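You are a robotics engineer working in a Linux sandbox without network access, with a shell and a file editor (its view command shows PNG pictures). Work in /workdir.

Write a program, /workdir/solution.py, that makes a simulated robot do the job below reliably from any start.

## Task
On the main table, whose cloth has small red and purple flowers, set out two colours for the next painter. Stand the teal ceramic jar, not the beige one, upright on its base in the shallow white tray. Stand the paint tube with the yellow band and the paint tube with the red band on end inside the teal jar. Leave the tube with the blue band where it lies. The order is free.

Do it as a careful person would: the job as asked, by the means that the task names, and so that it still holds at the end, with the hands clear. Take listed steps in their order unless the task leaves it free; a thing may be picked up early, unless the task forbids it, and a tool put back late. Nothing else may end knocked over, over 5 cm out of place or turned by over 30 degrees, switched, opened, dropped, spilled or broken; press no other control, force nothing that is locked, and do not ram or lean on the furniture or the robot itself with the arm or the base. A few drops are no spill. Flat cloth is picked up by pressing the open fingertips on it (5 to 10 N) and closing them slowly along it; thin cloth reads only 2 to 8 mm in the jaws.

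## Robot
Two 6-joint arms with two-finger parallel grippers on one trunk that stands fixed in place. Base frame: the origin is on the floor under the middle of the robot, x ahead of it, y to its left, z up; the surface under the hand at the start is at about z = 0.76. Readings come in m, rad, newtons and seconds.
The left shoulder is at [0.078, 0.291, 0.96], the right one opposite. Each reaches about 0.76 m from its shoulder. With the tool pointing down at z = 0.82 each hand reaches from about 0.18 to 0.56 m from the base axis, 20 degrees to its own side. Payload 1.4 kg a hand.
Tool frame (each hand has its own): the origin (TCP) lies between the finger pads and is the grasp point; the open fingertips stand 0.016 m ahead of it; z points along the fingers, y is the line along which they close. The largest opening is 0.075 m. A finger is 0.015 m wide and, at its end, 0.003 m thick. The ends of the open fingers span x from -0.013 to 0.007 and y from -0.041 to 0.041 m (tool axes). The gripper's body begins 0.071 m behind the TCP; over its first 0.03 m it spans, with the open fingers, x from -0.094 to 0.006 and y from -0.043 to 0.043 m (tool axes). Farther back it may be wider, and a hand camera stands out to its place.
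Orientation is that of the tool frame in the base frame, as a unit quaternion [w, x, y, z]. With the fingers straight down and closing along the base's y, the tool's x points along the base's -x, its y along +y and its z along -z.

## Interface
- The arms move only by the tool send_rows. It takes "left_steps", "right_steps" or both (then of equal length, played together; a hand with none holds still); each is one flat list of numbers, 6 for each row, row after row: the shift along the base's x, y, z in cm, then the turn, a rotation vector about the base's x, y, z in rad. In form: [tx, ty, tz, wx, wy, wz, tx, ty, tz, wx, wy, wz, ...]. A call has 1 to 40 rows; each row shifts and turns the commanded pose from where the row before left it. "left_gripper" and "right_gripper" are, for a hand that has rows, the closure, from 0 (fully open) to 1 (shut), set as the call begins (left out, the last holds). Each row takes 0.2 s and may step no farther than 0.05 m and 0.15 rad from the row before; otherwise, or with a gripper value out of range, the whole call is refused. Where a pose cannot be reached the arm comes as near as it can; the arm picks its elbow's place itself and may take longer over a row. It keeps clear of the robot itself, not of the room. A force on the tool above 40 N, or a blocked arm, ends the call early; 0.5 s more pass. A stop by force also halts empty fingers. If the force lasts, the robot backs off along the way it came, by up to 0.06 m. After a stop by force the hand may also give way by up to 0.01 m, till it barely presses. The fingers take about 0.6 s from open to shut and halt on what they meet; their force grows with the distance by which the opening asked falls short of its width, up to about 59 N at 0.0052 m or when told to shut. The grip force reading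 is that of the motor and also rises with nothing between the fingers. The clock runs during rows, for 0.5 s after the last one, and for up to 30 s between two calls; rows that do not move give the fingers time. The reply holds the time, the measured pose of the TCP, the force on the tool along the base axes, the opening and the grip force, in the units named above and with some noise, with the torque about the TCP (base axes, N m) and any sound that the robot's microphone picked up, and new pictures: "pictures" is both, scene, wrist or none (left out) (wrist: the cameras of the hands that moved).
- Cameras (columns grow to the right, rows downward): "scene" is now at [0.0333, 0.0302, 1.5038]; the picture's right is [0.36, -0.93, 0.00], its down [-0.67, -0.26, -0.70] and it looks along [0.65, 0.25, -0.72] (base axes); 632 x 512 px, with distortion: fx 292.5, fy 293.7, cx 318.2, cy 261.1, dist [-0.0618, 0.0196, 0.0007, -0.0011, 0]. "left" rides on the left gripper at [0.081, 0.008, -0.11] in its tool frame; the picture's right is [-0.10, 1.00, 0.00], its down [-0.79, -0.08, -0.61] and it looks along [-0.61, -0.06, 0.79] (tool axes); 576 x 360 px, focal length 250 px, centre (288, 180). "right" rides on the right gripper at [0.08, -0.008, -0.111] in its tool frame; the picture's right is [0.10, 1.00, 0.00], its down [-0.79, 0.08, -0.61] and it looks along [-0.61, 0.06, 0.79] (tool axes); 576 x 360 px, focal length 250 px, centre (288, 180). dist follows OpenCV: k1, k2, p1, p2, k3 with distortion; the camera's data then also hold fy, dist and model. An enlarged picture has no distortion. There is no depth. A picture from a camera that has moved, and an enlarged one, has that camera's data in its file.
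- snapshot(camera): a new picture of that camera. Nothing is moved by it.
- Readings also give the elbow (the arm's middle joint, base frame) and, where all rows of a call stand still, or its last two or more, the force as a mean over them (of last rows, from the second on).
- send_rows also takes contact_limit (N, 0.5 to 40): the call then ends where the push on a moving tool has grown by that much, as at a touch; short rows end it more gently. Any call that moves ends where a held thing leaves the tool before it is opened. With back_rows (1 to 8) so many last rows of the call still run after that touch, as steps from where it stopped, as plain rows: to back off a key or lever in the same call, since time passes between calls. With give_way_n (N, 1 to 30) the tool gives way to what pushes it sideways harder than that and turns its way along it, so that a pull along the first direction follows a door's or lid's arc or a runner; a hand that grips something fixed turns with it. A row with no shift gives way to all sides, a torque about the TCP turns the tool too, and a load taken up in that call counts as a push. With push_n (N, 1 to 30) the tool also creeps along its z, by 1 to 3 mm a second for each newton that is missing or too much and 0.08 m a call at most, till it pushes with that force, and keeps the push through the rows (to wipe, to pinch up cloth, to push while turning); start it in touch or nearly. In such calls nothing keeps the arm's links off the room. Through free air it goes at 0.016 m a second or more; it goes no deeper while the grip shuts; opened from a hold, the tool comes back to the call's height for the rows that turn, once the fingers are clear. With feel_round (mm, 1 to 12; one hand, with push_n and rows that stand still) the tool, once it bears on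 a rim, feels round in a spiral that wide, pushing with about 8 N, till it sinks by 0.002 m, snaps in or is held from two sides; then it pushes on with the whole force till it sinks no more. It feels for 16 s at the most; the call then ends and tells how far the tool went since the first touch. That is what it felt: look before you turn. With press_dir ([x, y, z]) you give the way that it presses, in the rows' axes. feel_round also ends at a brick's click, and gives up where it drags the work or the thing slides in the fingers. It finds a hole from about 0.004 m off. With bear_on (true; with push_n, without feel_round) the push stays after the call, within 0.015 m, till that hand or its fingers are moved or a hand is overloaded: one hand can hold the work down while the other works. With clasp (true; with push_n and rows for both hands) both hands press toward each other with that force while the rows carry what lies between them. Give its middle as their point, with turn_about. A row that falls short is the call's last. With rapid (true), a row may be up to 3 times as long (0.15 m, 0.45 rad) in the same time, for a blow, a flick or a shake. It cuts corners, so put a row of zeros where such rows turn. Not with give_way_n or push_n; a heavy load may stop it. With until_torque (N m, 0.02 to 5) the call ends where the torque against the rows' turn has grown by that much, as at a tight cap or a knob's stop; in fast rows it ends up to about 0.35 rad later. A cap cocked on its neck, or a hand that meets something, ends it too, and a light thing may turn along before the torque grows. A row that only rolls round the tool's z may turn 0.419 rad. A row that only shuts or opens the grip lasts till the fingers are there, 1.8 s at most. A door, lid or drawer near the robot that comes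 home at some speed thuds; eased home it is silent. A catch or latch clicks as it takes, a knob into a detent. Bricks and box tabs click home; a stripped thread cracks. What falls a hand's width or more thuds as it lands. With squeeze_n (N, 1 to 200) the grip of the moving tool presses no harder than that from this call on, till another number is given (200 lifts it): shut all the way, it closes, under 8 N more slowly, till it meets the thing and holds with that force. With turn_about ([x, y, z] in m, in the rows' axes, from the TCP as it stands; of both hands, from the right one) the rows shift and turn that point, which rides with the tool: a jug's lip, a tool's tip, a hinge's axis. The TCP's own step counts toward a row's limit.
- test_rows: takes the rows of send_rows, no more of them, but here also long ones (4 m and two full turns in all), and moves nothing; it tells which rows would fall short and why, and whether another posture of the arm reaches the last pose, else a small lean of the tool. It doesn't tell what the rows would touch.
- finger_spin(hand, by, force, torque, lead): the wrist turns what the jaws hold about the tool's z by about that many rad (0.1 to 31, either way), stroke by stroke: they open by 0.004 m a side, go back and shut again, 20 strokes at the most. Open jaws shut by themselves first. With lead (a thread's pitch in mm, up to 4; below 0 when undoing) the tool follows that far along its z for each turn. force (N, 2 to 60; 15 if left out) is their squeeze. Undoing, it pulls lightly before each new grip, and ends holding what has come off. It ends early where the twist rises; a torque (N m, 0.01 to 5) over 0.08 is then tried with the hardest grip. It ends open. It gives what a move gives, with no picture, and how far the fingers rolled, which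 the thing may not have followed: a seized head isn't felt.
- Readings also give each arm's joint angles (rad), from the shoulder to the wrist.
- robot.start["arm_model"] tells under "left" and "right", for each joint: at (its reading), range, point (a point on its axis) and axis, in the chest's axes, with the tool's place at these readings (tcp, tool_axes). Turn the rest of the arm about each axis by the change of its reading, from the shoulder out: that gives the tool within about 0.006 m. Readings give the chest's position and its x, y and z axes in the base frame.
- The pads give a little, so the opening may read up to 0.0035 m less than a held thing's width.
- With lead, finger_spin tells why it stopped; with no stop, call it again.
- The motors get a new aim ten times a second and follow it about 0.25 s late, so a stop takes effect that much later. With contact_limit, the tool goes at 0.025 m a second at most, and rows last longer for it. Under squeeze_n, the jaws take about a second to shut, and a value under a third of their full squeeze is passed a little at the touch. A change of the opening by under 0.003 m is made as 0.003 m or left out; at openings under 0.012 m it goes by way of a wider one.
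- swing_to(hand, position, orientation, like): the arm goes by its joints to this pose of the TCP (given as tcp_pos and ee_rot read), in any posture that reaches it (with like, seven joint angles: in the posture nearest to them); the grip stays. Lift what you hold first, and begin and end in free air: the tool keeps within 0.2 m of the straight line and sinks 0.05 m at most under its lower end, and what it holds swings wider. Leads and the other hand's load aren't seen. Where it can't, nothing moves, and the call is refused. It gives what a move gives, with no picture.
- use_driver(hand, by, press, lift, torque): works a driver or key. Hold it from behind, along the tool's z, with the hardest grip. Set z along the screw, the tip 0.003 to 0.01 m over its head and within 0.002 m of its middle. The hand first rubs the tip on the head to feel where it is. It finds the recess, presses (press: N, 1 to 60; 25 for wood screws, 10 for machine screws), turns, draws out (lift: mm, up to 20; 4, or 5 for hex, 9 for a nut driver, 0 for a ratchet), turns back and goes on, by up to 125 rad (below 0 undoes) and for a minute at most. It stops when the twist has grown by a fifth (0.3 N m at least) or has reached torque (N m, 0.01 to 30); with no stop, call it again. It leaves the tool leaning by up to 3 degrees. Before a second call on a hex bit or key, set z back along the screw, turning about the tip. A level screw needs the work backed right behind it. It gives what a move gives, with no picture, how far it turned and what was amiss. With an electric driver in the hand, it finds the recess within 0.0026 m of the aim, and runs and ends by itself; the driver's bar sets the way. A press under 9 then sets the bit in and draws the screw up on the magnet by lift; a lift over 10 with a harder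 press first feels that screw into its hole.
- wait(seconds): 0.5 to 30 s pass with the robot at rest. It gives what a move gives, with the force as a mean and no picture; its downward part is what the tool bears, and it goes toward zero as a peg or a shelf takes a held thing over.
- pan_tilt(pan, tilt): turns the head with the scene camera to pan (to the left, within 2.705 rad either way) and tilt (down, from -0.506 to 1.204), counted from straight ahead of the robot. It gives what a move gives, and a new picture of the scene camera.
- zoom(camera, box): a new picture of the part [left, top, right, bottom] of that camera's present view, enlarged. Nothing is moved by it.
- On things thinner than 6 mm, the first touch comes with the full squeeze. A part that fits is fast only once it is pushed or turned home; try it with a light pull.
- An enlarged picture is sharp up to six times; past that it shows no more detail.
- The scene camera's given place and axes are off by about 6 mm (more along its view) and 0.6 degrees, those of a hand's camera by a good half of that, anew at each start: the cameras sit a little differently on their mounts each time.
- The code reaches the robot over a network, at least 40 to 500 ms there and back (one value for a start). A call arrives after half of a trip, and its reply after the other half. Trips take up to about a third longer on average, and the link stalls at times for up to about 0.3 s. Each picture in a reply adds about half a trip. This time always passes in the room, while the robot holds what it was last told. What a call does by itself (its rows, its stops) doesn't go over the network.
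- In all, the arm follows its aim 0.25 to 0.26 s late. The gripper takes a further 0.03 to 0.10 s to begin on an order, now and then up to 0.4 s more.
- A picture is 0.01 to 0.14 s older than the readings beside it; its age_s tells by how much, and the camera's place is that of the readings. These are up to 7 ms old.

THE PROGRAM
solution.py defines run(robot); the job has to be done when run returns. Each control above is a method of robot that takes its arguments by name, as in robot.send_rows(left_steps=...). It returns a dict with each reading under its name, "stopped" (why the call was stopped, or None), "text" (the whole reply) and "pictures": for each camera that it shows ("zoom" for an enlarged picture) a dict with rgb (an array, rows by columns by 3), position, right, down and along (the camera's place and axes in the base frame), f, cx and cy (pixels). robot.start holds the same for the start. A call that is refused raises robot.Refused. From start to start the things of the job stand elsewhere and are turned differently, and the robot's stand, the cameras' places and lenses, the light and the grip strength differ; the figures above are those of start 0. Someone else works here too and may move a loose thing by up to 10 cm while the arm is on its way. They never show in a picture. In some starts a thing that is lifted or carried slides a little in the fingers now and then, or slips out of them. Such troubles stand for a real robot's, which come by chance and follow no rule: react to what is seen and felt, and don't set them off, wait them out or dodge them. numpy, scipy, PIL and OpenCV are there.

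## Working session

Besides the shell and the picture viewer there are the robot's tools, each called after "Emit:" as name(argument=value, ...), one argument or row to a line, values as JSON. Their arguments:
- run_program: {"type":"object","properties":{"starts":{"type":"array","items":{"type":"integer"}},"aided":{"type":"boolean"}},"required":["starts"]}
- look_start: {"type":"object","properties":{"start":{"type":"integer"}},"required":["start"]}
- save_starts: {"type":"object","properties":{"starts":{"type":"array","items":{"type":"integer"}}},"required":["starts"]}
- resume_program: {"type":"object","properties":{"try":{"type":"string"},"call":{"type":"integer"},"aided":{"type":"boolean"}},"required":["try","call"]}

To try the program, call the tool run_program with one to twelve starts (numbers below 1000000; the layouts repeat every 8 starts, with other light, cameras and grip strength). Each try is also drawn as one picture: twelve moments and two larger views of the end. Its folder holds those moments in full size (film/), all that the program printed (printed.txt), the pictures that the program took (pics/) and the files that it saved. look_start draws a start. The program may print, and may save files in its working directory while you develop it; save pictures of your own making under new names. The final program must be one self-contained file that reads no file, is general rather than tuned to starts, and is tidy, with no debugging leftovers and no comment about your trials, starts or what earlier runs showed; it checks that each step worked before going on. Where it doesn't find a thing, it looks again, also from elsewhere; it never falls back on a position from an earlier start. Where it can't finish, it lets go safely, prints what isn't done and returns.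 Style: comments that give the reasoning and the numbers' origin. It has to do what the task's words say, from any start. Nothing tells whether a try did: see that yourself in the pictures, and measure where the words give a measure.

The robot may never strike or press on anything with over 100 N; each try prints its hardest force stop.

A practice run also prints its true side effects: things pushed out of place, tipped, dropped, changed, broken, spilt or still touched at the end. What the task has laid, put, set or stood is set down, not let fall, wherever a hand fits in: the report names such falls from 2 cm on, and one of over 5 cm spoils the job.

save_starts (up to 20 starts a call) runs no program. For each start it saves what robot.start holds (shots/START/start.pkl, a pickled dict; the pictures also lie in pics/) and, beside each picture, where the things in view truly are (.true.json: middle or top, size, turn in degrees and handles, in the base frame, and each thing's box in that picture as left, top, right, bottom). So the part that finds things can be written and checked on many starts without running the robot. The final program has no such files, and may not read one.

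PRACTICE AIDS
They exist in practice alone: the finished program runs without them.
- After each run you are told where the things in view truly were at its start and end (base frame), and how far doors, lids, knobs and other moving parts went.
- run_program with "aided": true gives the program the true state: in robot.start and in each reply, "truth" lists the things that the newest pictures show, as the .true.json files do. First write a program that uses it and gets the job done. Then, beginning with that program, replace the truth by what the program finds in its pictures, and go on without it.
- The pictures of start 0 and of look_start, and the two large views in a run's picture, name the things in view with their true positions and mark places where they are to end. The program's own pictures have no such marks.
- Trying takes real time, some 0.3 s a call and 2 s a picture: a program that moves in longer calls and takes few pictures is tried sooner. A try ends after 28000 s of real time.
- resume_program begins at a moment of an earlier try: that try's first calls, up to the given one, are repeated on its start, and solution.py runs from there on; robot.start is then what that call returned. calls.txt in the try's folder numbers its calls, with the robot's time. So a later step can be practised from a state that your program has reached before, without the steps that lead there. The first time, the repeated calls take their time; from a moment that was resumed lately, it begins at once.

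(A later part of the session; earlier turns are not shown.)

```bash
cd /workdir && sed -n 420,700p src/e_job.py; cat src/z_dev.py; cat mk.sh
```

```text
        """The pose, in the tube's frame, that holds it from the cap's end, 12 mm past the shoulder.

        One finger is under the tube and one on top; flip (1 or -1) tells which.
        """
        R = np.c_[[0, -flip, 0], flip * UP, [-1, 0, 0]] @ turn([0, -rake, 0])
        # The hand is so high that the lower finger all but touches the shoulder.
        return Pose([Tube.SHOULDER - 0.012 + short, 0, CRADLE / 2 - Tube.RADIUS - 0.001] - R @ TIP, R)

    def offer(self, giver, taker):
        """A pose of the tube, aslant on its crimp, that suits both arms, and the taker's grip.

        Raked by 25 degrees the fingers fit the jar's mouth best; a far jar asks for more.
        """
        spot = self.jar.pose(UP * 0.09)
        for rake in deg(np.arange(25, 44, 2)):
            R = tool_axes(taker.azimuth(spot), rake)
            if taker.reaches(Pose(spot - R @ TIP, R), 0.7):
                break
        giving_hand = giver.hold.inv()(np.vstack([finger_points(0.046), BODY]))
        for flip in (taker.sign, -taker.sign):
            grip = self.shoulder_grip(rake, flip)
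            gap = cKDTree(giving_hand).query(grip(BODY))[0].min()
            print("  hands", flip, gap)
            if gap < 0.015:
                continue
            hands = np.vstack([giving_hand, grip(np.vstack([finger_points(CRADLE), BODY]))])
            for slope, swing, x, y in itertools.product(deg([28, 36]), (0.0, 0.4, -0.4),
                                                        (0.42, 0.37), (-0.04, 0.04, -0.12)):
                foot = np.array([x, y * taker.sign, TABLE + Tube.REST * np.cos(slope)])
                yaw = taker.azimuth(foot) + np.pi + swing
                pose = Pose(foot, turn(UP * yaw) @ turn([0, -slope, 0]))
                if (self.clearance(pose(hands)) > 0.03 and pose(hands)[:, 2].min() > TABLE + 0.015
                        and giver.reaches(pose @ giver.hold.inv(), 0.8)
                        and all(taker.reaches(pose @ self.shoulder_grip(rake, flip, short), 0.8)
                                for short in (0, 0.07))):
                    print("  offer", np.degrees([rake, slope]).round(), flip, swing, x, y)
                    return pose, (rake, flip)
        return None

    def hand_over(self, giver, taker, offered, style):
        """The other hand takes the tube from its end: only so does it reach the jar's floor.

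        Two hands' squeezes together would burst it. So the giver leans it from the cloth onto
        the taker's lower finger, and lets go before the taker shuts.
        """
        tube = giver.load
        self.travel({giver: offered.moved(UP * 0.035) @ giver.hold.inv()})
        self.see_held_tube(giver)
        for _ in range(4):
            before = tube.pose.p[2]
            self.settle(giver, offered @ giver.hold.inv(), 0.0015, 0.008, tries=3)
            self.see_held_tube(giver)
            print("  foot", (1000 * (tube.pose.p - offered.p)).round(1))
            # A foot that sinks no more is on the cloth, whatever its height seems to be.
            if tube.pose.p[2] < offered.p[2] + 0.0015 or tube.pose.p[2] > before - 0.0003:
                break
            offered = Pose([*tube.pose.p[:2], offered.p[2] - 0.0005], tube.pose.R)
        leaning = tube.pose

        def cradle(short=0.0):
            # The giver hides the band from this side; the cap shows a shift, but no turn.
            tube.pose, whole = leaning, self.hand_view(taker)
            tube.fit([self.hand_closeup(taker, whole, tube.pose([Tube.SHOULDER, 0, 0]), 0.06)],
                     (0.002, 0.002, 0.002, 0, 0, 0), 0.006)
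            print("  cap", round(tube.quality, 2), (1000 * (tube.pose.p - leaning.p)).round(1), bool(whole.matches))
            if tube.quality < 0.4:
                raise Retry(f"the {tube.name} has shifted in the fingers")
            return tube.pose @ self.shoulder_grip(*style, short)

        self.travel({taker: leaning @ self.shoulder_grip(*style, 0.07)}, **taker.opening(CRADLE))
        self.settle(taker, cradle(0.038), 0.002, 0.008)
        self.home_in(taker, cradle, 0.002)
        giver.load = None
        self.grip(giver, 0.046)
        self.pinch(taker, tube, 2 * Tube.RADIUS + 0.002)
        self.back_off(giver)
        self.park(giver)
        self.rise(taker, 0.04)

    def hanging(self, arm, foot, lean):
        """The tool's pose that has the held tube's flat end at foot, and its cap to one side.

        High up, where the arm's reach is shorter, the cap has to lean to the robot as well.
        """
        azimuth = arm.azimuth(foot)
        for back in deg(np.arange(0, 30, 2)):
            R = tool_axes(azimuth, deg(25))
            axis = turn(UP * azimuth) @ [-np.tan(back), np.tan(lean), 1]
            R = aligning(R @ arm.hold.R[:, 0], axis) @ R
            pose = Pose(foot - R @ arm.hold.p, R)
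            if arm.reaches(pose, 0.7):
                return pose
        raise Retry("the jar is out of reach")

    def into_jar(self, arm, height):
        """The tool's pose on the way down into the jar, with the tube so high above its floor.

        The first tube's foot comes down in the middle, so that it leans little on whichever
        wall it tips to. The second's passes halfway between that foot and the other wall.
        The tube leans as it must for the fingers to end in the middle of the mouth.
        """
        jar, left = self.jar, heading(arm.azimuth(self.jar.pose.p) + np.pi / 2)
        aside = -np.copysign(0.016, (self.caps[0] - jar.pose.p) @ left) if self.caps else 0.0
        foot = jar.pose(UP * (Jar.FLOOR + GAP))
        hand = np.vstack([finger_points(arm.width + 0.005), arm.hold(arm.load.corners())])
        shifts = np.array(list(itertools.product(*[np.arange(-0.025, 0.025, 0.001)] * 2, [0])))
        lean, shift = 0.0, np.zeros(3)
        for _ in range(3):
            lean += (shift @ left - aside) / Jar.HEIGHT
            points = self.hanging(arm, foot, lean)(hand) - jar.pose.p
            points = points[points[:, 2] < Jar.HEIGHT + 0.003]
            excess = norm((points + shifts[:, None])[..., :2], axis=2) - jar.radius(points[:, 2])
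            shift = shifts[excess.max(1).argmin()]
        print("  aim", np.degrees(lean).round(1), (1000 * shift).round(), round(1000 * excess.max(1).min() + 3, 1))
        return self.hanging(arm, foot + shift + UP * (height - GAP), lean)

    def insert(self, arm):
        tube, jar = arm.load, self.jar
        self.see_held_tube(arm)
        self.travel({arm: self.into_jar(arm, Jar.HEIGHT + 0.035)})
        for height, within in ((Jar.HEIGHT + 0.008, 0.006), (0.07, 0.003), (0.04, 0.002), (GAP, 0.003)):
            known = jar.pose
            view = self.see_held_tube(arm) if height > 0.05 else self.hand_view(arm)
            quality = jar.fit([view], ON_TABLE, 0.01)
            print("  jar", round(quality, 2), (1000 * (jar.pose.p - known.p)).round(1), bool(view.matches))
            if quality < 0.25:
                jar.pose, arm.sure = known, False      # the tube is laid down for a new look
                raise Retry("the jar is not where it was")
            print("  miss", self.settle(arm, self.into_jar(arm, height), within, 0.008, tries=3), arm.q[2])
        self.hand_view(arm)
        print("  foot", (1000 * ((arm.tool() @ arm.hold).p - jar.pose.p)).round(1))
        print("  hold", (1000 * arm.hold([Tube.SHOULDER, 0, 0])).round(1), arm.hold.R[:, 0])
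        self.inside.append(tube)
        tube.pose = arm.load = None
        self.grip(arm, arm.width + 0.005)
        self.rise(arm, 0.07, 0.008)

    def fetch_tube(self, tube):
        """Picks a tube up as the handover needs it; failing that, in any way that is open."""
        taker = self.nearest_arm(self.jar)
        best = (0.0, None, None)
        for arm, reverse in itertools.product((self.other(taker), taker), (False, True)):
            gap, style = self.choose_tube_grip(arm, tube, reverse)
            best = max(best, (gap, style, arm), key=lambda b: b[0])
            if gap > 0.004:
                break
        _, style, arm = best
        if style is None:
            raise Retry(f"no hand can get at the {tube.name}")
        self.pick_tube(arm, tube, style)
        return arm

    def stand_tube(self, holder):
        """Brings the held tube into the jar, or else lays it where it can be gripped better."""
        taker = self.nearest_arm(self.jar)
        giver = self.other(taker)
        if not holder.sure:
            return self.lay_tube(holder, giver)
        by_its_end = holder.hold.R[2, 0] < -0.7
        if not by_its_end:
            offer = holder is giver and self.offer(giver, taker)
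            if not offer:
                return self.lay_tube(holder, giver)
            self.hand_over(giver, taker, *offer)
            holder = taker
        self.insert(holder)

    # ------------------------------------------------------------ the whole

    def holder(self):
        return next((arm for arm in self.arms if arm.load), None)

    def jar_placed(self):
        return self.jar.pose is not None and self.in_tray(self.jar.pose.p, Jar.FOOT)

    def take_stock(self):
        """Notes which tubes are in the jar: those not on the table, if it shows as many caps."""
        gone = [tube for tube in self.tubes if tube.pose is None]
        self.caps = self.look_into_jar() if gone else []
        if len(self.caps) < len(gone):       # one may have fallen where the head does not see it
            gone = [tube for tube in gone if not self.look_from_hands(tube)]
        self.inside = sorted(gone, key=lambda tube: tube not in self.inside)[:len(self.caps)]

    def step(self):
        """Looks at the table and does the next thing. True if there is nothing left to do."""
        if not self.calibrated:
            return self.calibrate()
        holder = self.holder()
        if holder:
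            return self.jar_to_tray(holder) if holder.load is self.jar else self.stand_tube(holder)
        self.park()
        self.survey(self.table_views())
        for thing in (self.tray, self.jar):
            if thing.pose is None and not self.look_from_hands(thing):
                raise Retry(f"the {thing.name} is not to be seen")
        if not self.jar_placed():
            return self.move_jar()
        self.take_stock()
        for tube in self.tubes:
            if tube.pose is not None:
                return self.stand_tube(self.fetch_tube(tube))
        if len(self.inside) < len(self.tubes):
            raise Retry("a tube is seen neither on the table nor in the jar")
        return True

    def recover(self):
        """After a setback: notes what has slipped, and brings the hands out into free air."""
        self.note(self.robot.wait(seconds=1.0))
        for arm in self.arms:
            print("  recover", arm.side, arm.load and arm.load.name, arm.width, arm.grip_force, arm.tool().p)
            if arm.load and not arm.holds():
                arm.load.pose = arm.load = None
            # A tube that has slid to a slacker hold is laid down: tightening may crush it.
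            arm.sure = arm.sure and arm.grip_force > 3
            if not arm.load and arm.width < 0.03:
                self.grip(arm, min(arm.width + 0.02, 0.03))
        for arm in sorted(self.arms, key=lambda arm: arm.load is not None):
            tool = arm.tool().p
            if arm.load is self.jar:
                continue
            if not arm.load and norm(tool - self.other(arm).tool().p) < 0.12:
                self.back_off(arm)
            elif arm.load and norm((tool - self.jar.pose.p)[:2]) < Jar.TOP:
                for height in (0.07, Jar.HEIGHT + 0.008, Jar.HEIGHT + 0.035):
                    if (arm.tool() @ arm.hold).p[2] < TABLE + height:
                        self.settle(arm, self.into_jar(arm, height), 0.008, tries=3)
            elif tool[2] < TABLE + (0.06 if arm.load else Jar.HEIGHT + 0.04):
                self.rise(arm, 0.04 if arm.load else 0.07)
            if not arm.load:
                self.park(arm)

    def let_go(self):
        """Sets down whatever is held and takes the hands away."""
        holder = self.holder()
        if holder and holder.load is self.jar:
            self.put_jar_back(holder)
        elif holder:
            self.lay_tube(holder, holder)
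        self.park()
        return True

    def persist(self, action, rounds):
        """Repeats an action, recovering from its setbacks, till it tells that it is through."""
        setbacks, shaken = [], True
        for _ in range(rounds):
            try:
                if shaken and self.calibrated:
                    self.recover()
                shaken = False
                if action():
                    return True
            # The last two come from a picture that defeats a fit.
            except (Retry, self.robot.Refused, ValueError, cv2.error) as trouble:
                print("Setback:", trouble)
                setbacks.append(str(trouble))
                shaken = True
                if setbacks.count(str(trouble)) == PATIENCE:
                    break
        return False

    def work(self):
        if self.persist(self.step, STEPS):
            print("Done: the teal jar stands in the tray, with both tubes in it.")
            return
        self.persist(self.let_go, PATIENCE)
        undone = [] if self.jar_placed() else ["the teal jar is not in the tray"]
        undone += [f"the {t.name} is not in the jar" for t in self.tubes if t not in self.inside]
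        print("Not done:", "; ".join(undone) or "the last check of the jar")


def run(robot):
    Job(robot).work()


_run = run
def run(robot):
    import pickle, traceback, sys, io
    np.set_printoptions(precision=4, suppress=True, linewidth=150)
    old = pickle.load(open(f"/workdir/runs/{RESUME[0]}/log.pkl", "rb"))[:RESUME[1] + 1] if RESUME else []
    log = [("start", {}, old[0][2] if old else robot.start)]
    class Rec:
        start = log[0][2]; Refused = robot.Refused
        def __getattr__(self, name):
            def call(**kw):
                if len(log) < len(old):
                    assert old[len(log)][0] == name, (len(log), name)
                    r = old[len(log)][2]
                else: r = getattr(robot, name)(**kw)
                log.append((name, kw, r)); return r
            return call
    fits = []; plain = Thing.fit
    def fit(self, views, slack, search=0.008):
        b = self.pose; q = plain(self, views, slack, search)
        fits.append(dict(call=len(log) - 1, name=self.name, views=[(v.rgb, v.K, v.pose.p, v.pose.R) for v in views], before=(b.p, b.R), after=(self.pose.p, self.pose.R), slack=slack, search=search, q=q, by=sys._getframe(1).f_code.co_name))
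        return q
    Thing.fit = fit
    calibrate = Job.calibrate
    def skipping(self):
        calibrate(self)
        while RESUME and RESUME[2] and len(log) < len(old):
            name, kw, r = old[len(log)]; log.append((name, kw, r))
            if "left_width" in r: self.note(r)
            for arm in self.arms:
                for row in np.reshape(kw.get(arm.side + "_steps", []), (-1, 6)):
                    arm.command = arm.command.plus(row / [100, 100, 100, 1, 1, 1])
                    if r["stopped"] or "out of reach" in r["text"]: arm.command = arm.reading
    Job.calibrate = skipping
    out = sys.stdout; buf = io.StringIO()
    class Tee:
        def write(self, s): buf.write(s if s != "\n" else f"   [{len(log)-1}]\n")
        def flush(self): pass
    sys.stdout = Tee()
    try: _run(Rec())
    except Exception as e: print("  ", [f"{f.name}:{f.lineno}" for f in traceback.extract_tb(e.__traceback__)]); print(repr(e))
    sys.stdout = out
    open("out.txt", "w").write(buf.getvalue()); log[0][1]["fits"] = fits; pickle.dump(log, open("log.pkl", "wb"))
    print("\n".join(l for l in buf.getvalue().split("\n") if not l.startswith("  ") )[-700:])
cd /workdir; cat src/[a-e]_*.py > clean.py
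if [ "$1" = final ]; then cp clean.py solution.py
else cat clean.py src/z_dev.py > solution.py
  if [ "$1" = resume ]; then echo "RESUME = ('$2', $3, ${4:-0})" >> solution.py; else echo "RESUME = None" >> solution.py; fi
  if [ -n "$EXTRA" ]; then cat $EXTRA >> solution.py; fi
fi; python3 -c "import solution"
```

```bash
cd /workdir && cat src/b_view.py src/c_things.py
```

```text
# ---------------------------------------------------------------- pictures

BACKWARDS = cv2.INTER_LINEAR | cv2.WARP_INVERSE_MAP     # a warp given from result to source


class View:
    """A picture without distortion, and the pose of its camera (right, down, along)."""

    def __init__(self, picture):
        axes = np.c_[picture["right"], picture["down"], picture["along"]]
        self.pose = Pose(picture["position"], Rotation.from_matrix(axes).as_matrix())
        self.K = np.array([[picture["f"], 0, picture["cx"] - 0.5],
                           [0, picture.get("fy", picture["f"]), picture["cy"] - 0.5],
                           [0, 0, 1]])
        self.rgb = np.ascontiguousarray(picture["rgb"])
        if picture.get("dist") is not None:
            self.rgb = cv2.undistort(self.rgb, self.K, np.array(picture["dist"], float))
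        self.size = self.rgb.shape[1::-1]
        self.cues = {}

    def project(self, points):
        d = (np.asarray(points) - self.pose.p) @ self.pose.R @ self.K.T
        return d[..., :2] / np.maximum(d[..., 2:], 1e-3)

    def shows(self, pixels, border=0):
        return np.all((pixels >= border) & (pixels <= np.array(self.size) - 1 - border), axis=-1)

    def rays(self, pixels):
        pixels = np.asarray(pixels, float)
        ones = np.ones(pixels.shape[:-1] + (1,))
        return np.concatenate([pixels, ones], -1) @ np.linalg.inv(self.K).T @ self.pose.R.T

    def at_height(self, pixels, z):
        d = self.rays(pixels)
        return self.pose.p + d * (z - self.pose.p[2]) / d[..., 2:]

    def homography(self, z):
        """From (x, y) on the level plane at height z to pixels."""
        return self.K @ self.pose.R.T @ np.c_[[1, 0, 0], [0, 1, 0], UP * z - self.pose.p]

    def cue(self, name):
        """How much each pixel shows a colour, 0 to about 1, whatever the light."""
        if not self.cues:
            rgb = cv2.GaussianBlur(self.rgb.astype(np.float32), (0, 0), 0.8)
            # The bright, nearly grey pixels are cloth or wall: they give white.
            flat = rgb[::4, ::4].reshape(-1, 3)
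            low, high = flat.min(1), flat.max(1)
            pale = flat[(low >= np.percentile(low, 70)) & (high < 1.35 * low + 5)]
            rgb /= np.median(pale, 0) if len(pale) > 50 else np.percentile(high, 90)
            r, g, b = cv2.split(rgb)
            top = rgb.max(2)
            scale = np.maximum(top, 0.3)          # no colour is read from dark noise
            self.cues = {"red": (r - np.maximum(g, b) - np.abs(g - b)) / scale,
                         "yellow": (np.minimum(r, g) - b - np.abs(r - g)) / scale,
                         "blue": (b - np.maximum(r, g)) / scale,
                         "teal": (np.minimum(g, b) - r) / scale / 0.2,
                         "black": 1 - top / 0.6}
            self.cues = {k: np.clip(c, 0, 1) for k, c in self.cues.items()}
            self.cues["white"] = rgb.min(2)
            # Where the jar's glaze mirrors something white it is hardly teal, but still dark.
            self.cues["glaze"] = 0.6 * (self.cues["teal"] + np.clip(1 - rgb.min(2), 0, 0.6))
        return self.cues[name]

    def sample(self, name, pixels):
        """A cue's values at pixels; 0 outside the picture."""
        grid = np.clip(pixels, -99, 9999).astype(np.float32).reshape(-1, pixels.shape[-2], 2)
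        return cv2.remap(self.cue(name), grid, None, cv2.INTER_LINEAR).reshape(pixels.shape[:-1])

    def blobs(self, name, level):
        """Middles and areas (pixels) of the patches of a colour."""
        mask = cv2.morphologyEx((self.cue(name) > level).astype(np.uint8), cv2.MORPH_CLOSE,
                                np.ones((5, 5), np.uint8))
        _, _, stats, middles = cv2.connectedComponentsWithStats(mask)
        return zip(middles[1:], stats[1:, cv2.CC_STAT_AREA])

    def pixel_size(self, point):
        return (point - self.pose.p) @ self.pose.R[:, 2] / self.K[0, 0]


def vertex(a, b, c):
    """Where the parabola through three equally spaced values peaks, from the middle one."""
    return np.clip((a - c) / (2 * (a - 2 * b + c) - 1e-9), -0.5, 0.5)


class Cloth:
    """A flat map of the flowered cloth, by which a hand's camera finds its true pose."""

    CELLS = np.array([[0, 0.001, 0.15], [0.001, 0, -0.65], [0, 0, 1]])   # 1 mm a cell
    SIZE = (1300, 1000)

    def __init__(self, views):
        self.map = np.zeros(self.SIZE[::-1], np.float32)
        self.known = np.zeros(self.SIZE[::-1], np.uint8)
        for view in views:
            grey = view.cue("white")
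            warped, inside = (self.from_above(view, a, TABLE) for a in (grey, np.ones_like(grey)))
            blend = cv2.distanceTransform((inside > 0.999).astype(np.uint8), cv2.DIST_L2, 3) / 20
            blend = np.where(self.known, np.minimum(blend, 1), blend > 0)
            self.map += blend * (warped - self.map)
            self.known |= inside > 0.999

    @classmethod
    def from_above(cls, view, image, z):
        return cv2.warpPerspective(image, view.homography(z) @ cls.CELLS, cls.SIZE, flags=BACKWARDS)

    def cut_out(self, view, points):
        """Forget the part of the map that a thing hides in view: it is not flat cloth."""
        shadow = view.at_height(view.project(points), TABLE)
        cells = np.c_[shadow[:, :2], np.ones(len(shadow))] @ np.linalg.inv(self.CELLS).T
        cv2.fillConvexPoly(self.known, cv2.convexHull(cells[:, :2].astype(np.int32)), 0)

    def match(self, view, scale, half, reach):
        """Points of the cloth, and the pixels at which view shows them."""
        back = np.linalg.inv(view.homography(TABLE) @ self.CELLS)
        expected, known = (cv2.warpPerspective(a, back, view.size, flags=BACKWARDS)
                           for a in (self.map, self.known.astype(np.float32)))
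        rays = view.rays(np.dstack(np.meshgrid(*map(np.arange, view.size))))
        known *= rays[..., 2] < -0.2 * norm(rays, axis=2)    # not at a grazing angle
        seen, expected, known = (
            cv2.resize(a, None, fx=scale, fy=scale, interpolation=cv2.INTER_AREA)
            for a in (view.cue("white"), expected, known))
        usable = cv2.erode((known > 0.99).astype(np.uint8), np.ones((2 * half + 1,) * 2, np.uint8),
                           borderValue=0)
        corners = cv2.goodFeaturesToTrack(expected, 250, 0.02, 0.8 * half, mask=usable,
                                          blockSize=half)
        pairs = []
        for x, y in [] if corners is None else corners[:, 0].astype(int):
            x0, y0 = max(x - half - reach, 0), max(y - half - reach, 0)
            score = cv2.matchTemplate(seen[y0:y + half + reach + 1, x0:x + half + reach + 1],
                                      expected[y - half:y + half + 1, x - half:x + half + 1],
                                      cv2.TM_CCOEFF_NORMED)
            _, best, _, (i, j) = cv2.minMaxLoc(score)
            if best > 0.75 and 0 < i < score.shape[1] - 1 and 0 < j < score.shape[0] - 1:
                pairs.append([[x, y], [x0 + half + i + vertex(*score[j, i - 1:i + 2]),
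                                       y0 + half + j + vertex(*score[j - 1:j + 2, i])]])
        pairs = (np.reshape(pairs, (-1, 2, 2)) + 0.5) / scale - 0.5
        return view.at_height(pairs[:, 0], TABLE), pairs[:, 1]

    def locate(self, view):
        """Put view.pose right. Returns the matches, or None if too little cloth shows."""
        guess, trial = view.pose, copy.copy(view)

        def misfit(step):
            trial.pose = guess.plus(step)
            return np.r_[(trial.project(points) - pixels).ravel(), step[:3] / 0.02, step[3:] / 0.1]

        # The first search spans 56 px, which is 12 degrees; then the fine ones follow.
        for scale, half, reach in ((0.5, 10, 28), (1, 13, 7), (1, 13, 3)):
            points, pixels = self.match(trial, scale, half, reach)
            if len(points) >= 8 and scale < 1:
                warp, agree = cv2.findHomography(trial.project(points), pixels, cv2.RANSAC, 3.0)
                if warp is None:
                    return None
                points, pixels = points[agree.ravel() > 0], pixels[agree.ravel() > 0]
            if len(points) < 8:
                return None
            step = least_squares(misfit, trial.pose.minus(guess), loss="cauchy",
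                                 f_scale=0.5 / scale ** 2, x_scale=[1, 1, 1, 4, 4, 4]).x
            good = norm(misfit(step)[:-6].reshape(-1, 2), axis=1) < 1.2
        if good.sum() < 20 or np.ptp(pixels[good, 0]) < 200:
            return None
        view.pose = trial.pose
        return points[good], pixels[good]


# ---------------------------------------------------------------- the things

def along_outline(corners, count):
    """Points spread evenly along a closed outline."""
    closed = np.vstack([corners, corners[:1]])
    run = np.r_[0, np.cumsum(norm(np.diff(closed, axis=0), axis=1))]
    at = np.linspace(0, run[-1], count, endpoint=False)
    return np.stack([np.interp(at, run, c) for c in closed.T], 1)


def silhouette(points, pixels, count):
    hull = cv2.convexHull(pixels.astype(np.float32), returnPoints=False).ravel()
    return along_outline(points[hull], count)


class Thing:
    """A rigid shape with a pose, which is fitted to the colour edges in pictures."""

    SEARCH = 0.008    # how far off a first guess of the pose may be
    GLARE = 0.0       # a gap this wide in its colour is a highlight, not an edge
    pose = None
    quality = 0.0     # the share of the outline in view at which an edge was found

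    def outlines(self, view):
        """Yields (cue, closed outline in the thing's frame, which of its points to use)."""
        raise NotImplementedError

    def level(self, pose):
        """The like pose in which it rests on the cloth."""
        return Pose([*pose.p[:2], TABLE], turn(UP * bearing(pose.R[:, 0])))

    def edges(self, view, reach):
        """Looks across the outline, up to reach metres each way, for the cue's edge."""
        size = max(view.pixel_size(self.pose.p), 1e-4)
        # Highlights mislead only a wide search; closing them blurs the edge for a fine one.
        glare = int(self.GLARE / size) // 2 * 2 + 1 if reach > 0.003 else 1
        reach = int(np.clip(reach / size, 2, 60))
        steps = np.arange(-reach - 4, reach + 5)
        wider = np.arange(steps[0] - glare, steps[-1] + glare + 1)
        for cue, points, use in self.outlines(view):
            pixels = view.project(self.pose(points))
            ahead = np.roll(pixels, -1, 0) - np.roll(pixels, 1, 0)
            outward = np.c_[ahead[:, 1], -ahead[:, 0]] / (norm(ahead, axis=1)[:, None] + 1e-9)
            outward *= np.sign(cv2.contourArea(pixels.astype(np.float32), oriented=True))
            lines = pixels[:, None] + wider[:, None] * outward[:, None]
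            use = use & view.shows(pixels, 5)
            profile = grey_closing(view.sample(cue, lines), (1, glare))
            lines, profile = lines[:, glare:-glare], profile[:, glare:-glare]
            # The fall of the cue over four pixels; of two edges the nearer is preferred.
            fall = profile[:, :-4] - profile[:, 4:] + profile[:, 1:-3] - profile[:, 3:-1]
            fall *= view.shows(lines[:, 4:]) * (1 - 0.4 * (steps[2:-2] / (reach + 2)) ** 2)
            row, k = np.arange(len(fall)), fall[:, 1:-1].argmax(1) + 1
            offset = steps[k + 2] + vertex(fall[row, k - 1], fall[row, k], fall[row, k + 1])
            found = pixels + offset[:, None] * outward
            # An edge against something black may be a finger in front: it counts less.
            weight = np.where(view.sample("black", found + 4 * outward) > 0.35, 0.35, 1.0)
            hit = use & (fall[row, k] > 0.2)
            yield points[hit], found[hit], outward[hit], weight[hit], use.sum()

    def fit(self, views, slack, search=0.008):
        """Fits the pose to edges that lie up to `search` metres from where it has them.

        slack: how far it may be expected to shift and turn, along and about the base axes.
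        """
        start, slack = self.pose, np.array(slack, float) + 1e-9
        x = np.zeros(6)

        def gaps(pose):
            return np.concatenate([((view.project(pose(points)) - found) * outward).sum(1)
                                   * view.pixel_size(start.p)
                                   for view, points, found, outward, _, _ in edges])

        def misfit(x):
            # Cauchy's loss, so that false and hidden edges have little say.
            gap = gaps(start.plus(x * slack)) / (0.25 * reach)
            return np.r_[weight * np.sign(gap) * np.sqrt(np.log1p(gap ** 2)), 0.5 * x]

        self.quality = 0.0
        for reach in np.geomspace(search, 0.0015, 5):
            edges = [(view,) + e for view in views for e in self.edges(view, reach)]
            if sum(len(e[1]) for e in edges) < 12:
                self.pose = start
                return 0.0
            weight = np.concatenate([e[4] for e in edges])
            x = least_squares(misfit, x, method="lm", max_nfev=100).x
            self.pose = start.plus(x * slack)
        self.quality = (np.abs(gaps(self.pose)) < 0.0012).sum() / sum(e[5] for e in edges)
        return self.quality


ON_TABLE = (0.03, 0.03, 0, 0, 0, 0.5)      # slack of a thing that rests on a level top


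class Jar(Thing):
    """The teal jar; origin under the middle of its base, z along its axis.

    The sizes are measured in enlarged pictures.
    """

    HEIGHT, TOP, FOOT, WALL, FLOOR = 0.131, 0.043, 0.0355, 0.003, 0.004
    WEIGHT = 4.0      # N, by how far it makes the arm sag
    SEARCH, GLARE = 0.02, 0.008
    name = "teal jar"

    def corners(self):
        return np.vstack([ring(self.FOOT, 0.001), ring(self.TOP, self.HEIGHT)])

    def outlines(self, view):
        corners = self.corners()
        yield "glaze", silhouette(corners, view.project(self.pose(corners)), 120), np.ones(120, bool)
        # Seen from above, the near rim parts the dark inside from the paler outside.
        eye, rim = self.pose.inv()(view.pose.p), ring(self.TOP - 0.0015, self.HEIGHT, 60)
        if eye[2] - self.HEIGHT > 0.3 * norm(eye[:2]):
            yield "glaze", rim, rim[:, :2] @ unit(eye[:2]) > 0.4 * self.TOP

    def radius(self, height):
        return np.interp(height, (0, self.HEIGHT), (self.FOOT, self.TOP))

    def surface(self):
        return np.vstack([ring(self.radius(z), z) for z in np.linspace(0, self.HEIGHT, 24)])

    def middle(self):
        return self.pose(UP * self.HEIGHT / 2)

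    def guesses(self, view):
        for pixel, area in view.blobs("teal", 0.45):
            spot = view.at_height(pixel, TABLE + self.HEIGHT / 2)
            if 0.3 < area * view.pixel_size(spot) ** 2 / (2 * self.TOP * self.HEIGHT) < 2:
                yield Pose(spot - UP * self.HEIGHT / 2)

    def caps(self, view):
        """Where a picture from above shows the caps of tubes that stand inside it."""
        # The level of the caps, as seen from straight above, in cells of 0.5 mm.
        x, y, z = self.pose(UP * (self.FLOOR + np.mean(Tube.CAP)))
        cells = view.homography(z) @ [[0.0005, 0, x - 0.05], [0, 0.0005, y - 0.05], [0, 0, 1]]
        grey, teal = (cv2.warpPerspective(image, cells, (200, 200), flags=BACKWARDS)
                      for image in (view.rgb.mean(2, np.float32), view.cue("teal")))
        grey = np.log(cv2.GaussianBlur(grey, (0, 0), 0.8) + 4)      # it is dim in there
        slope = np.dstack(np.gradient(grey))
        slope /= norm(slope, axis=2, keepdims=True) + 0.015
        # A cap has a dark edge all round, 14 cells out. Shadows have only arcs, and are teal.
        score = -0.2 * cv2.blur(teal, (17, 17))
        for outward in ring(1, 0, 32)[:, :2]:
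            edge = np.clip(slope @ outward, 0, 1) ** 4
            score += np.max([np.roll(edge, -np.rint(r * outward).astype(int), (0, 1))
                             for r in range(12, 17)], 0) / 32
        caps = (score > 0.5) & (np.hypot(*np.mgrid[-100:100, -100:100]) < self.TOP / 0.0005)
        caps = cv2.connectedComponentsWithStats(cv2.dilate(caps.astype(np.uint8), np.ones((9, 9))))[3]
        return [np.array([x, y, z]) + np.r_[cell - 100, 0] * 0.0005 for cell in caps[1:]]


class Tube(Thing):
    """A paint tube; origin in the middle of its crimped end, x to the cap, y along the crimp.

    The sizes are measured in enlarged pictures. The body is round at the shoulder and
    flattens evenly into the crimp.
    """

    LENGTH, SHOULDER, BAND, CAP = 0.104, 0.084, (0.043, 0.0663), (0.0895, 0.102)
    RADIUS, CAP_RADIUS, CRIMP = 0.011, 0.007, (0.017, 0.001)
    REST, SLOPE = 0.005, deg(4)      # lying, it rests on its shoulder and its crimp

    def __init__(self, colour):
        self.colour, self.name = colour, colour + " tube"

    def section(self, s, angles=np.linspace(0, 2 * np.pi, 48, endpoint=False)):
        wide, thick = (np.interp(s, (0.004, self.SHOULDER), (c, self.RADIUS)) for c in self.CRIMP)
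        return np.c_[np.full(len(angles), s), wide * np.cos(angles), thick * np.sin(angles)]

    def cap(self):
        return np.vstack([ring(self.CAP_RADIUS, s, 16)[:, [2, 0, 1]] for s in self.CAP])

    def corners(self):
        return np.vstack([self.section(0), self.section(self.SHOULDER), self.cap()])

    def surface(self):
        return np.vstack([self.section(s)[::3] for s in np.linspace(0, self.SHOULDER, 18)]
                         + [self.cap()])

    def middle(self):
        return self.pose([np.mean(self.BAND), 0, 0])

    def outlines(self, view):
        near, far = (self.section(s) for s in self.BAND)
        normal = np.cross(np.roll(near + far, -1, 0) - np.roll(near + far, 1, 0), far - near)
        facing = ((self.pose.inv()(view.pose.p) - near) * normal).sum(1) > 0
        if 8 < facing.sum() < len(facing):
            first = np.flatnonzero(facing & ~np.roll(facing, 1))[0]
            arc = (first + np.arange(facing.sum())) % len(facing)
            yield (self.colour, along_outline(np.vstack([near[arc], far[arc[::-1]]]), 60),
                   np.ones(60, bool))
        # The cap has a clear edge only where it stands out past the body.
        cap = silhouette(self.cap(), view.project(self.pose(self.cap())), 36)
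        body = view.project(self.pose(self.corners()[:96])).astype(np.float32)
        body = cv2.convexHull(body)
        yield "black", cap, np.array([cv2.pointPolygonTest(body, tuple(p), True) < -2
                                      for p in view.project(self.pose(cap))])

    def lying(self, spot, yaw):
        """The pose of a tube that lies with its band at spot, the cap towards yaw."""
        R = turn(UP * yaw) @ turn([0, -self.SLOPE, 0])
        return Pose([*(spot - R[:, 0] * np.mean(self.BAND))[:2], TABLE + self.REST], R)

    def level(self, pose):
        return self.lying(pose([np.mean(self.BAND), 0, 0]), bearing(pose.R[:, 0]))

    def guesses(self, view):
        # Points on the upper side: the band, the white label on both sides of it, the cap.
        top = np.linspace(0.25, 0.75, 5) * np.pi
        band = np.vstack([self.section(s, top) for s in (0.047, 0.055, 0.062)])
        label = np.vstack([self.section(s, top) for s in (0.012, 0.03, 0.072, 0.078)])
        cap = np.c_[np.linspace(0.093, 0.101, 5), np.zeros(5), np.zeros(5)]
        # Glare splits the band at a high level, flowers join it at a low one: try both.
        for pixel, area in [b for level in (0.28, 0.48) for b in view.blobs(self.colour, level)]:
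            spot = view.at_height(pixel, TABLE + 0.013)
            if 0.25 < area * view.pixel_size(spot) ** 2 / 0.025 ** 2 < 1.5:
                poses = [self.lying(spot, yaw) for yaw in deg(np.arange(0, 360, 5))]
                black, white, colour = (
                    view.sample(cue, view.project([p(points) for p in poses])).clip(0, most).mean(1)
                    for cue, points, most in (("black", cap, 0.6), ("white", label, 0.9),
                                              (self.colour, band, 0.5)))
                best = np.argmax(black + white + colour)
                if black[best] > 0.3 and white[best] > 0.55 and colour[best] > 0.3:
                    yield poses[best]


class Tray(Thing):
    """The white tray; origin under its middle, x along its length.

    White on white, it is known by its rim: a thin bright line above shaded walls.
    The sizes are those of that line, measured in enlarged pictures.
    """

    HALF, HEIGHT, FLOOR = np.array([0.0981, 0.0681]), 0.025, 0.003
    INSIDE = np.array([0.09, 0.06])      # half the floor's length and width
    SEARCH = 0.012
    name = "white tray"

    def corners(self):
        x, y = self.HALF + 0.002
        return np.array(list(itertools.product((-x, x), (-y, y), (0, self.HEIGHT))))

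    def surface(self):
        rim = along_outline(self.corners()[[1, 3, 7, 5]], 140)
        return np.vstack([rim - UP * drop for drop in (0, 0.008, 0.016)])

    def middle(self):
        return self.pose(UP * self.HEIGHT / 2)

    def rim(self, count):
        """Points on the straight parts of the rim, and the outward direction at each."""
        points, outward = [], []
        for axis, sign in itertools.product((0, 1), (-1, 1)):
            side = np.full((count, 3), self.HEIGHT)
            side[:, axis] = sign * self.HALF[axis]
            side[:, 1 - axis] = np.linspace(-1, 1, count) * (self.HALF[1 - axis] - 0.015)
            points.append(side)
            outward.append(np.tile(sign * np.eye(3)[axis], (count, 1)))
        return np.vstack(points), np.vstack(outward)

    def edges(self, view, reach):
        points, outward = self.rim(25)
        step = 0.0005
        offsets = np.arange(-round(reach / step) - 7, round(reach / step) + 8) * step
        lines = view.project(self.pose(points[:, None] + offsets[:, None] * outward[:, None]))
        profile = view.sample("white", lines)
        ridge = profile[:, 6:-6] - np.maximum(profile[:, :-12], profile[:, 12:])
        row, k = np.arange(len(ridge)), ridge[:, 1:-1].argmax(1) + 1
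        found = lines[row, k + 6]
        across = view.project(self.pose(points + 0.001 * np.cross(UP, outward)))
        across -= view.project(self.pose(points))
        normal = np.c_[across[:, 1], -across[:, 0]] / (norm(across, axis=1)[:, None] + 1e-9)
        use = view.shows(found, 5)
        hit = use & (ridge[row, k] > 0.03)
        yield points[hit], found[hit], normal[hit], np.ones(hit.sum()), use.sum()

    def guesses(self, view):
        """The best places for a rectangle of thin bright lines with a plain inside."""
        grey = Cloth.from_above(view, view.cue("white"), TABLE + self.HEIGHT)
        ridge = cv2.morphologyEx(grey, cv2.MORPH_TOPHAT, np.ones((7, 7), np.uint8))
        ink = cv2.morphologyEx(grey, cv2.MORPH_BLACKHAT, np.ones((15, 15), np.uint8))
        ridge, ink = (cv2.resize(np.minimum(a / 0.12, 1), None, fx=0.25, fy=0.25,
                                 interpolation=cv2.INTER_AREA) for a in (ridge, ink))
        points = self.rim(60)[0]
        inside = np.array(list(itertools.product(*(np.arange(0.025 - h, h - 0.025, 0.003)
                                                   for h in self.HALF), [0])))
        found = []
        for yaw in deg(np.arange(0, 180, 3)):
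            score = 0
            for image, where, sign in ((ridge, points, 1), (ink, inside, -1)):
                kernel = np.zeros((65, 65), np.float32)      # cells of 4 mm
                cells = np.rint(where @ turn(UP * yaw).T / 0.004).astype(int) + 32
                kernel[cells[:, 0], cells[:, 1]] = 1
                score = score + sign * cv2.filter2D(image, -1, kernel / kernel.sum())
            _, best, _, cell = cv2.minMaxLoc(score)
            spot = Cloth.CELLS @ [4 * cell[0] + 1.5, 4 * cell[1] + 1.5, 1]
            found.append((best, Pose([spot[0], spot[1], TABLE], turn(UP * yaw))))
        for _, pose in sorted(found, key=lambda f: -f[0])[:3]:
            yield pose
```

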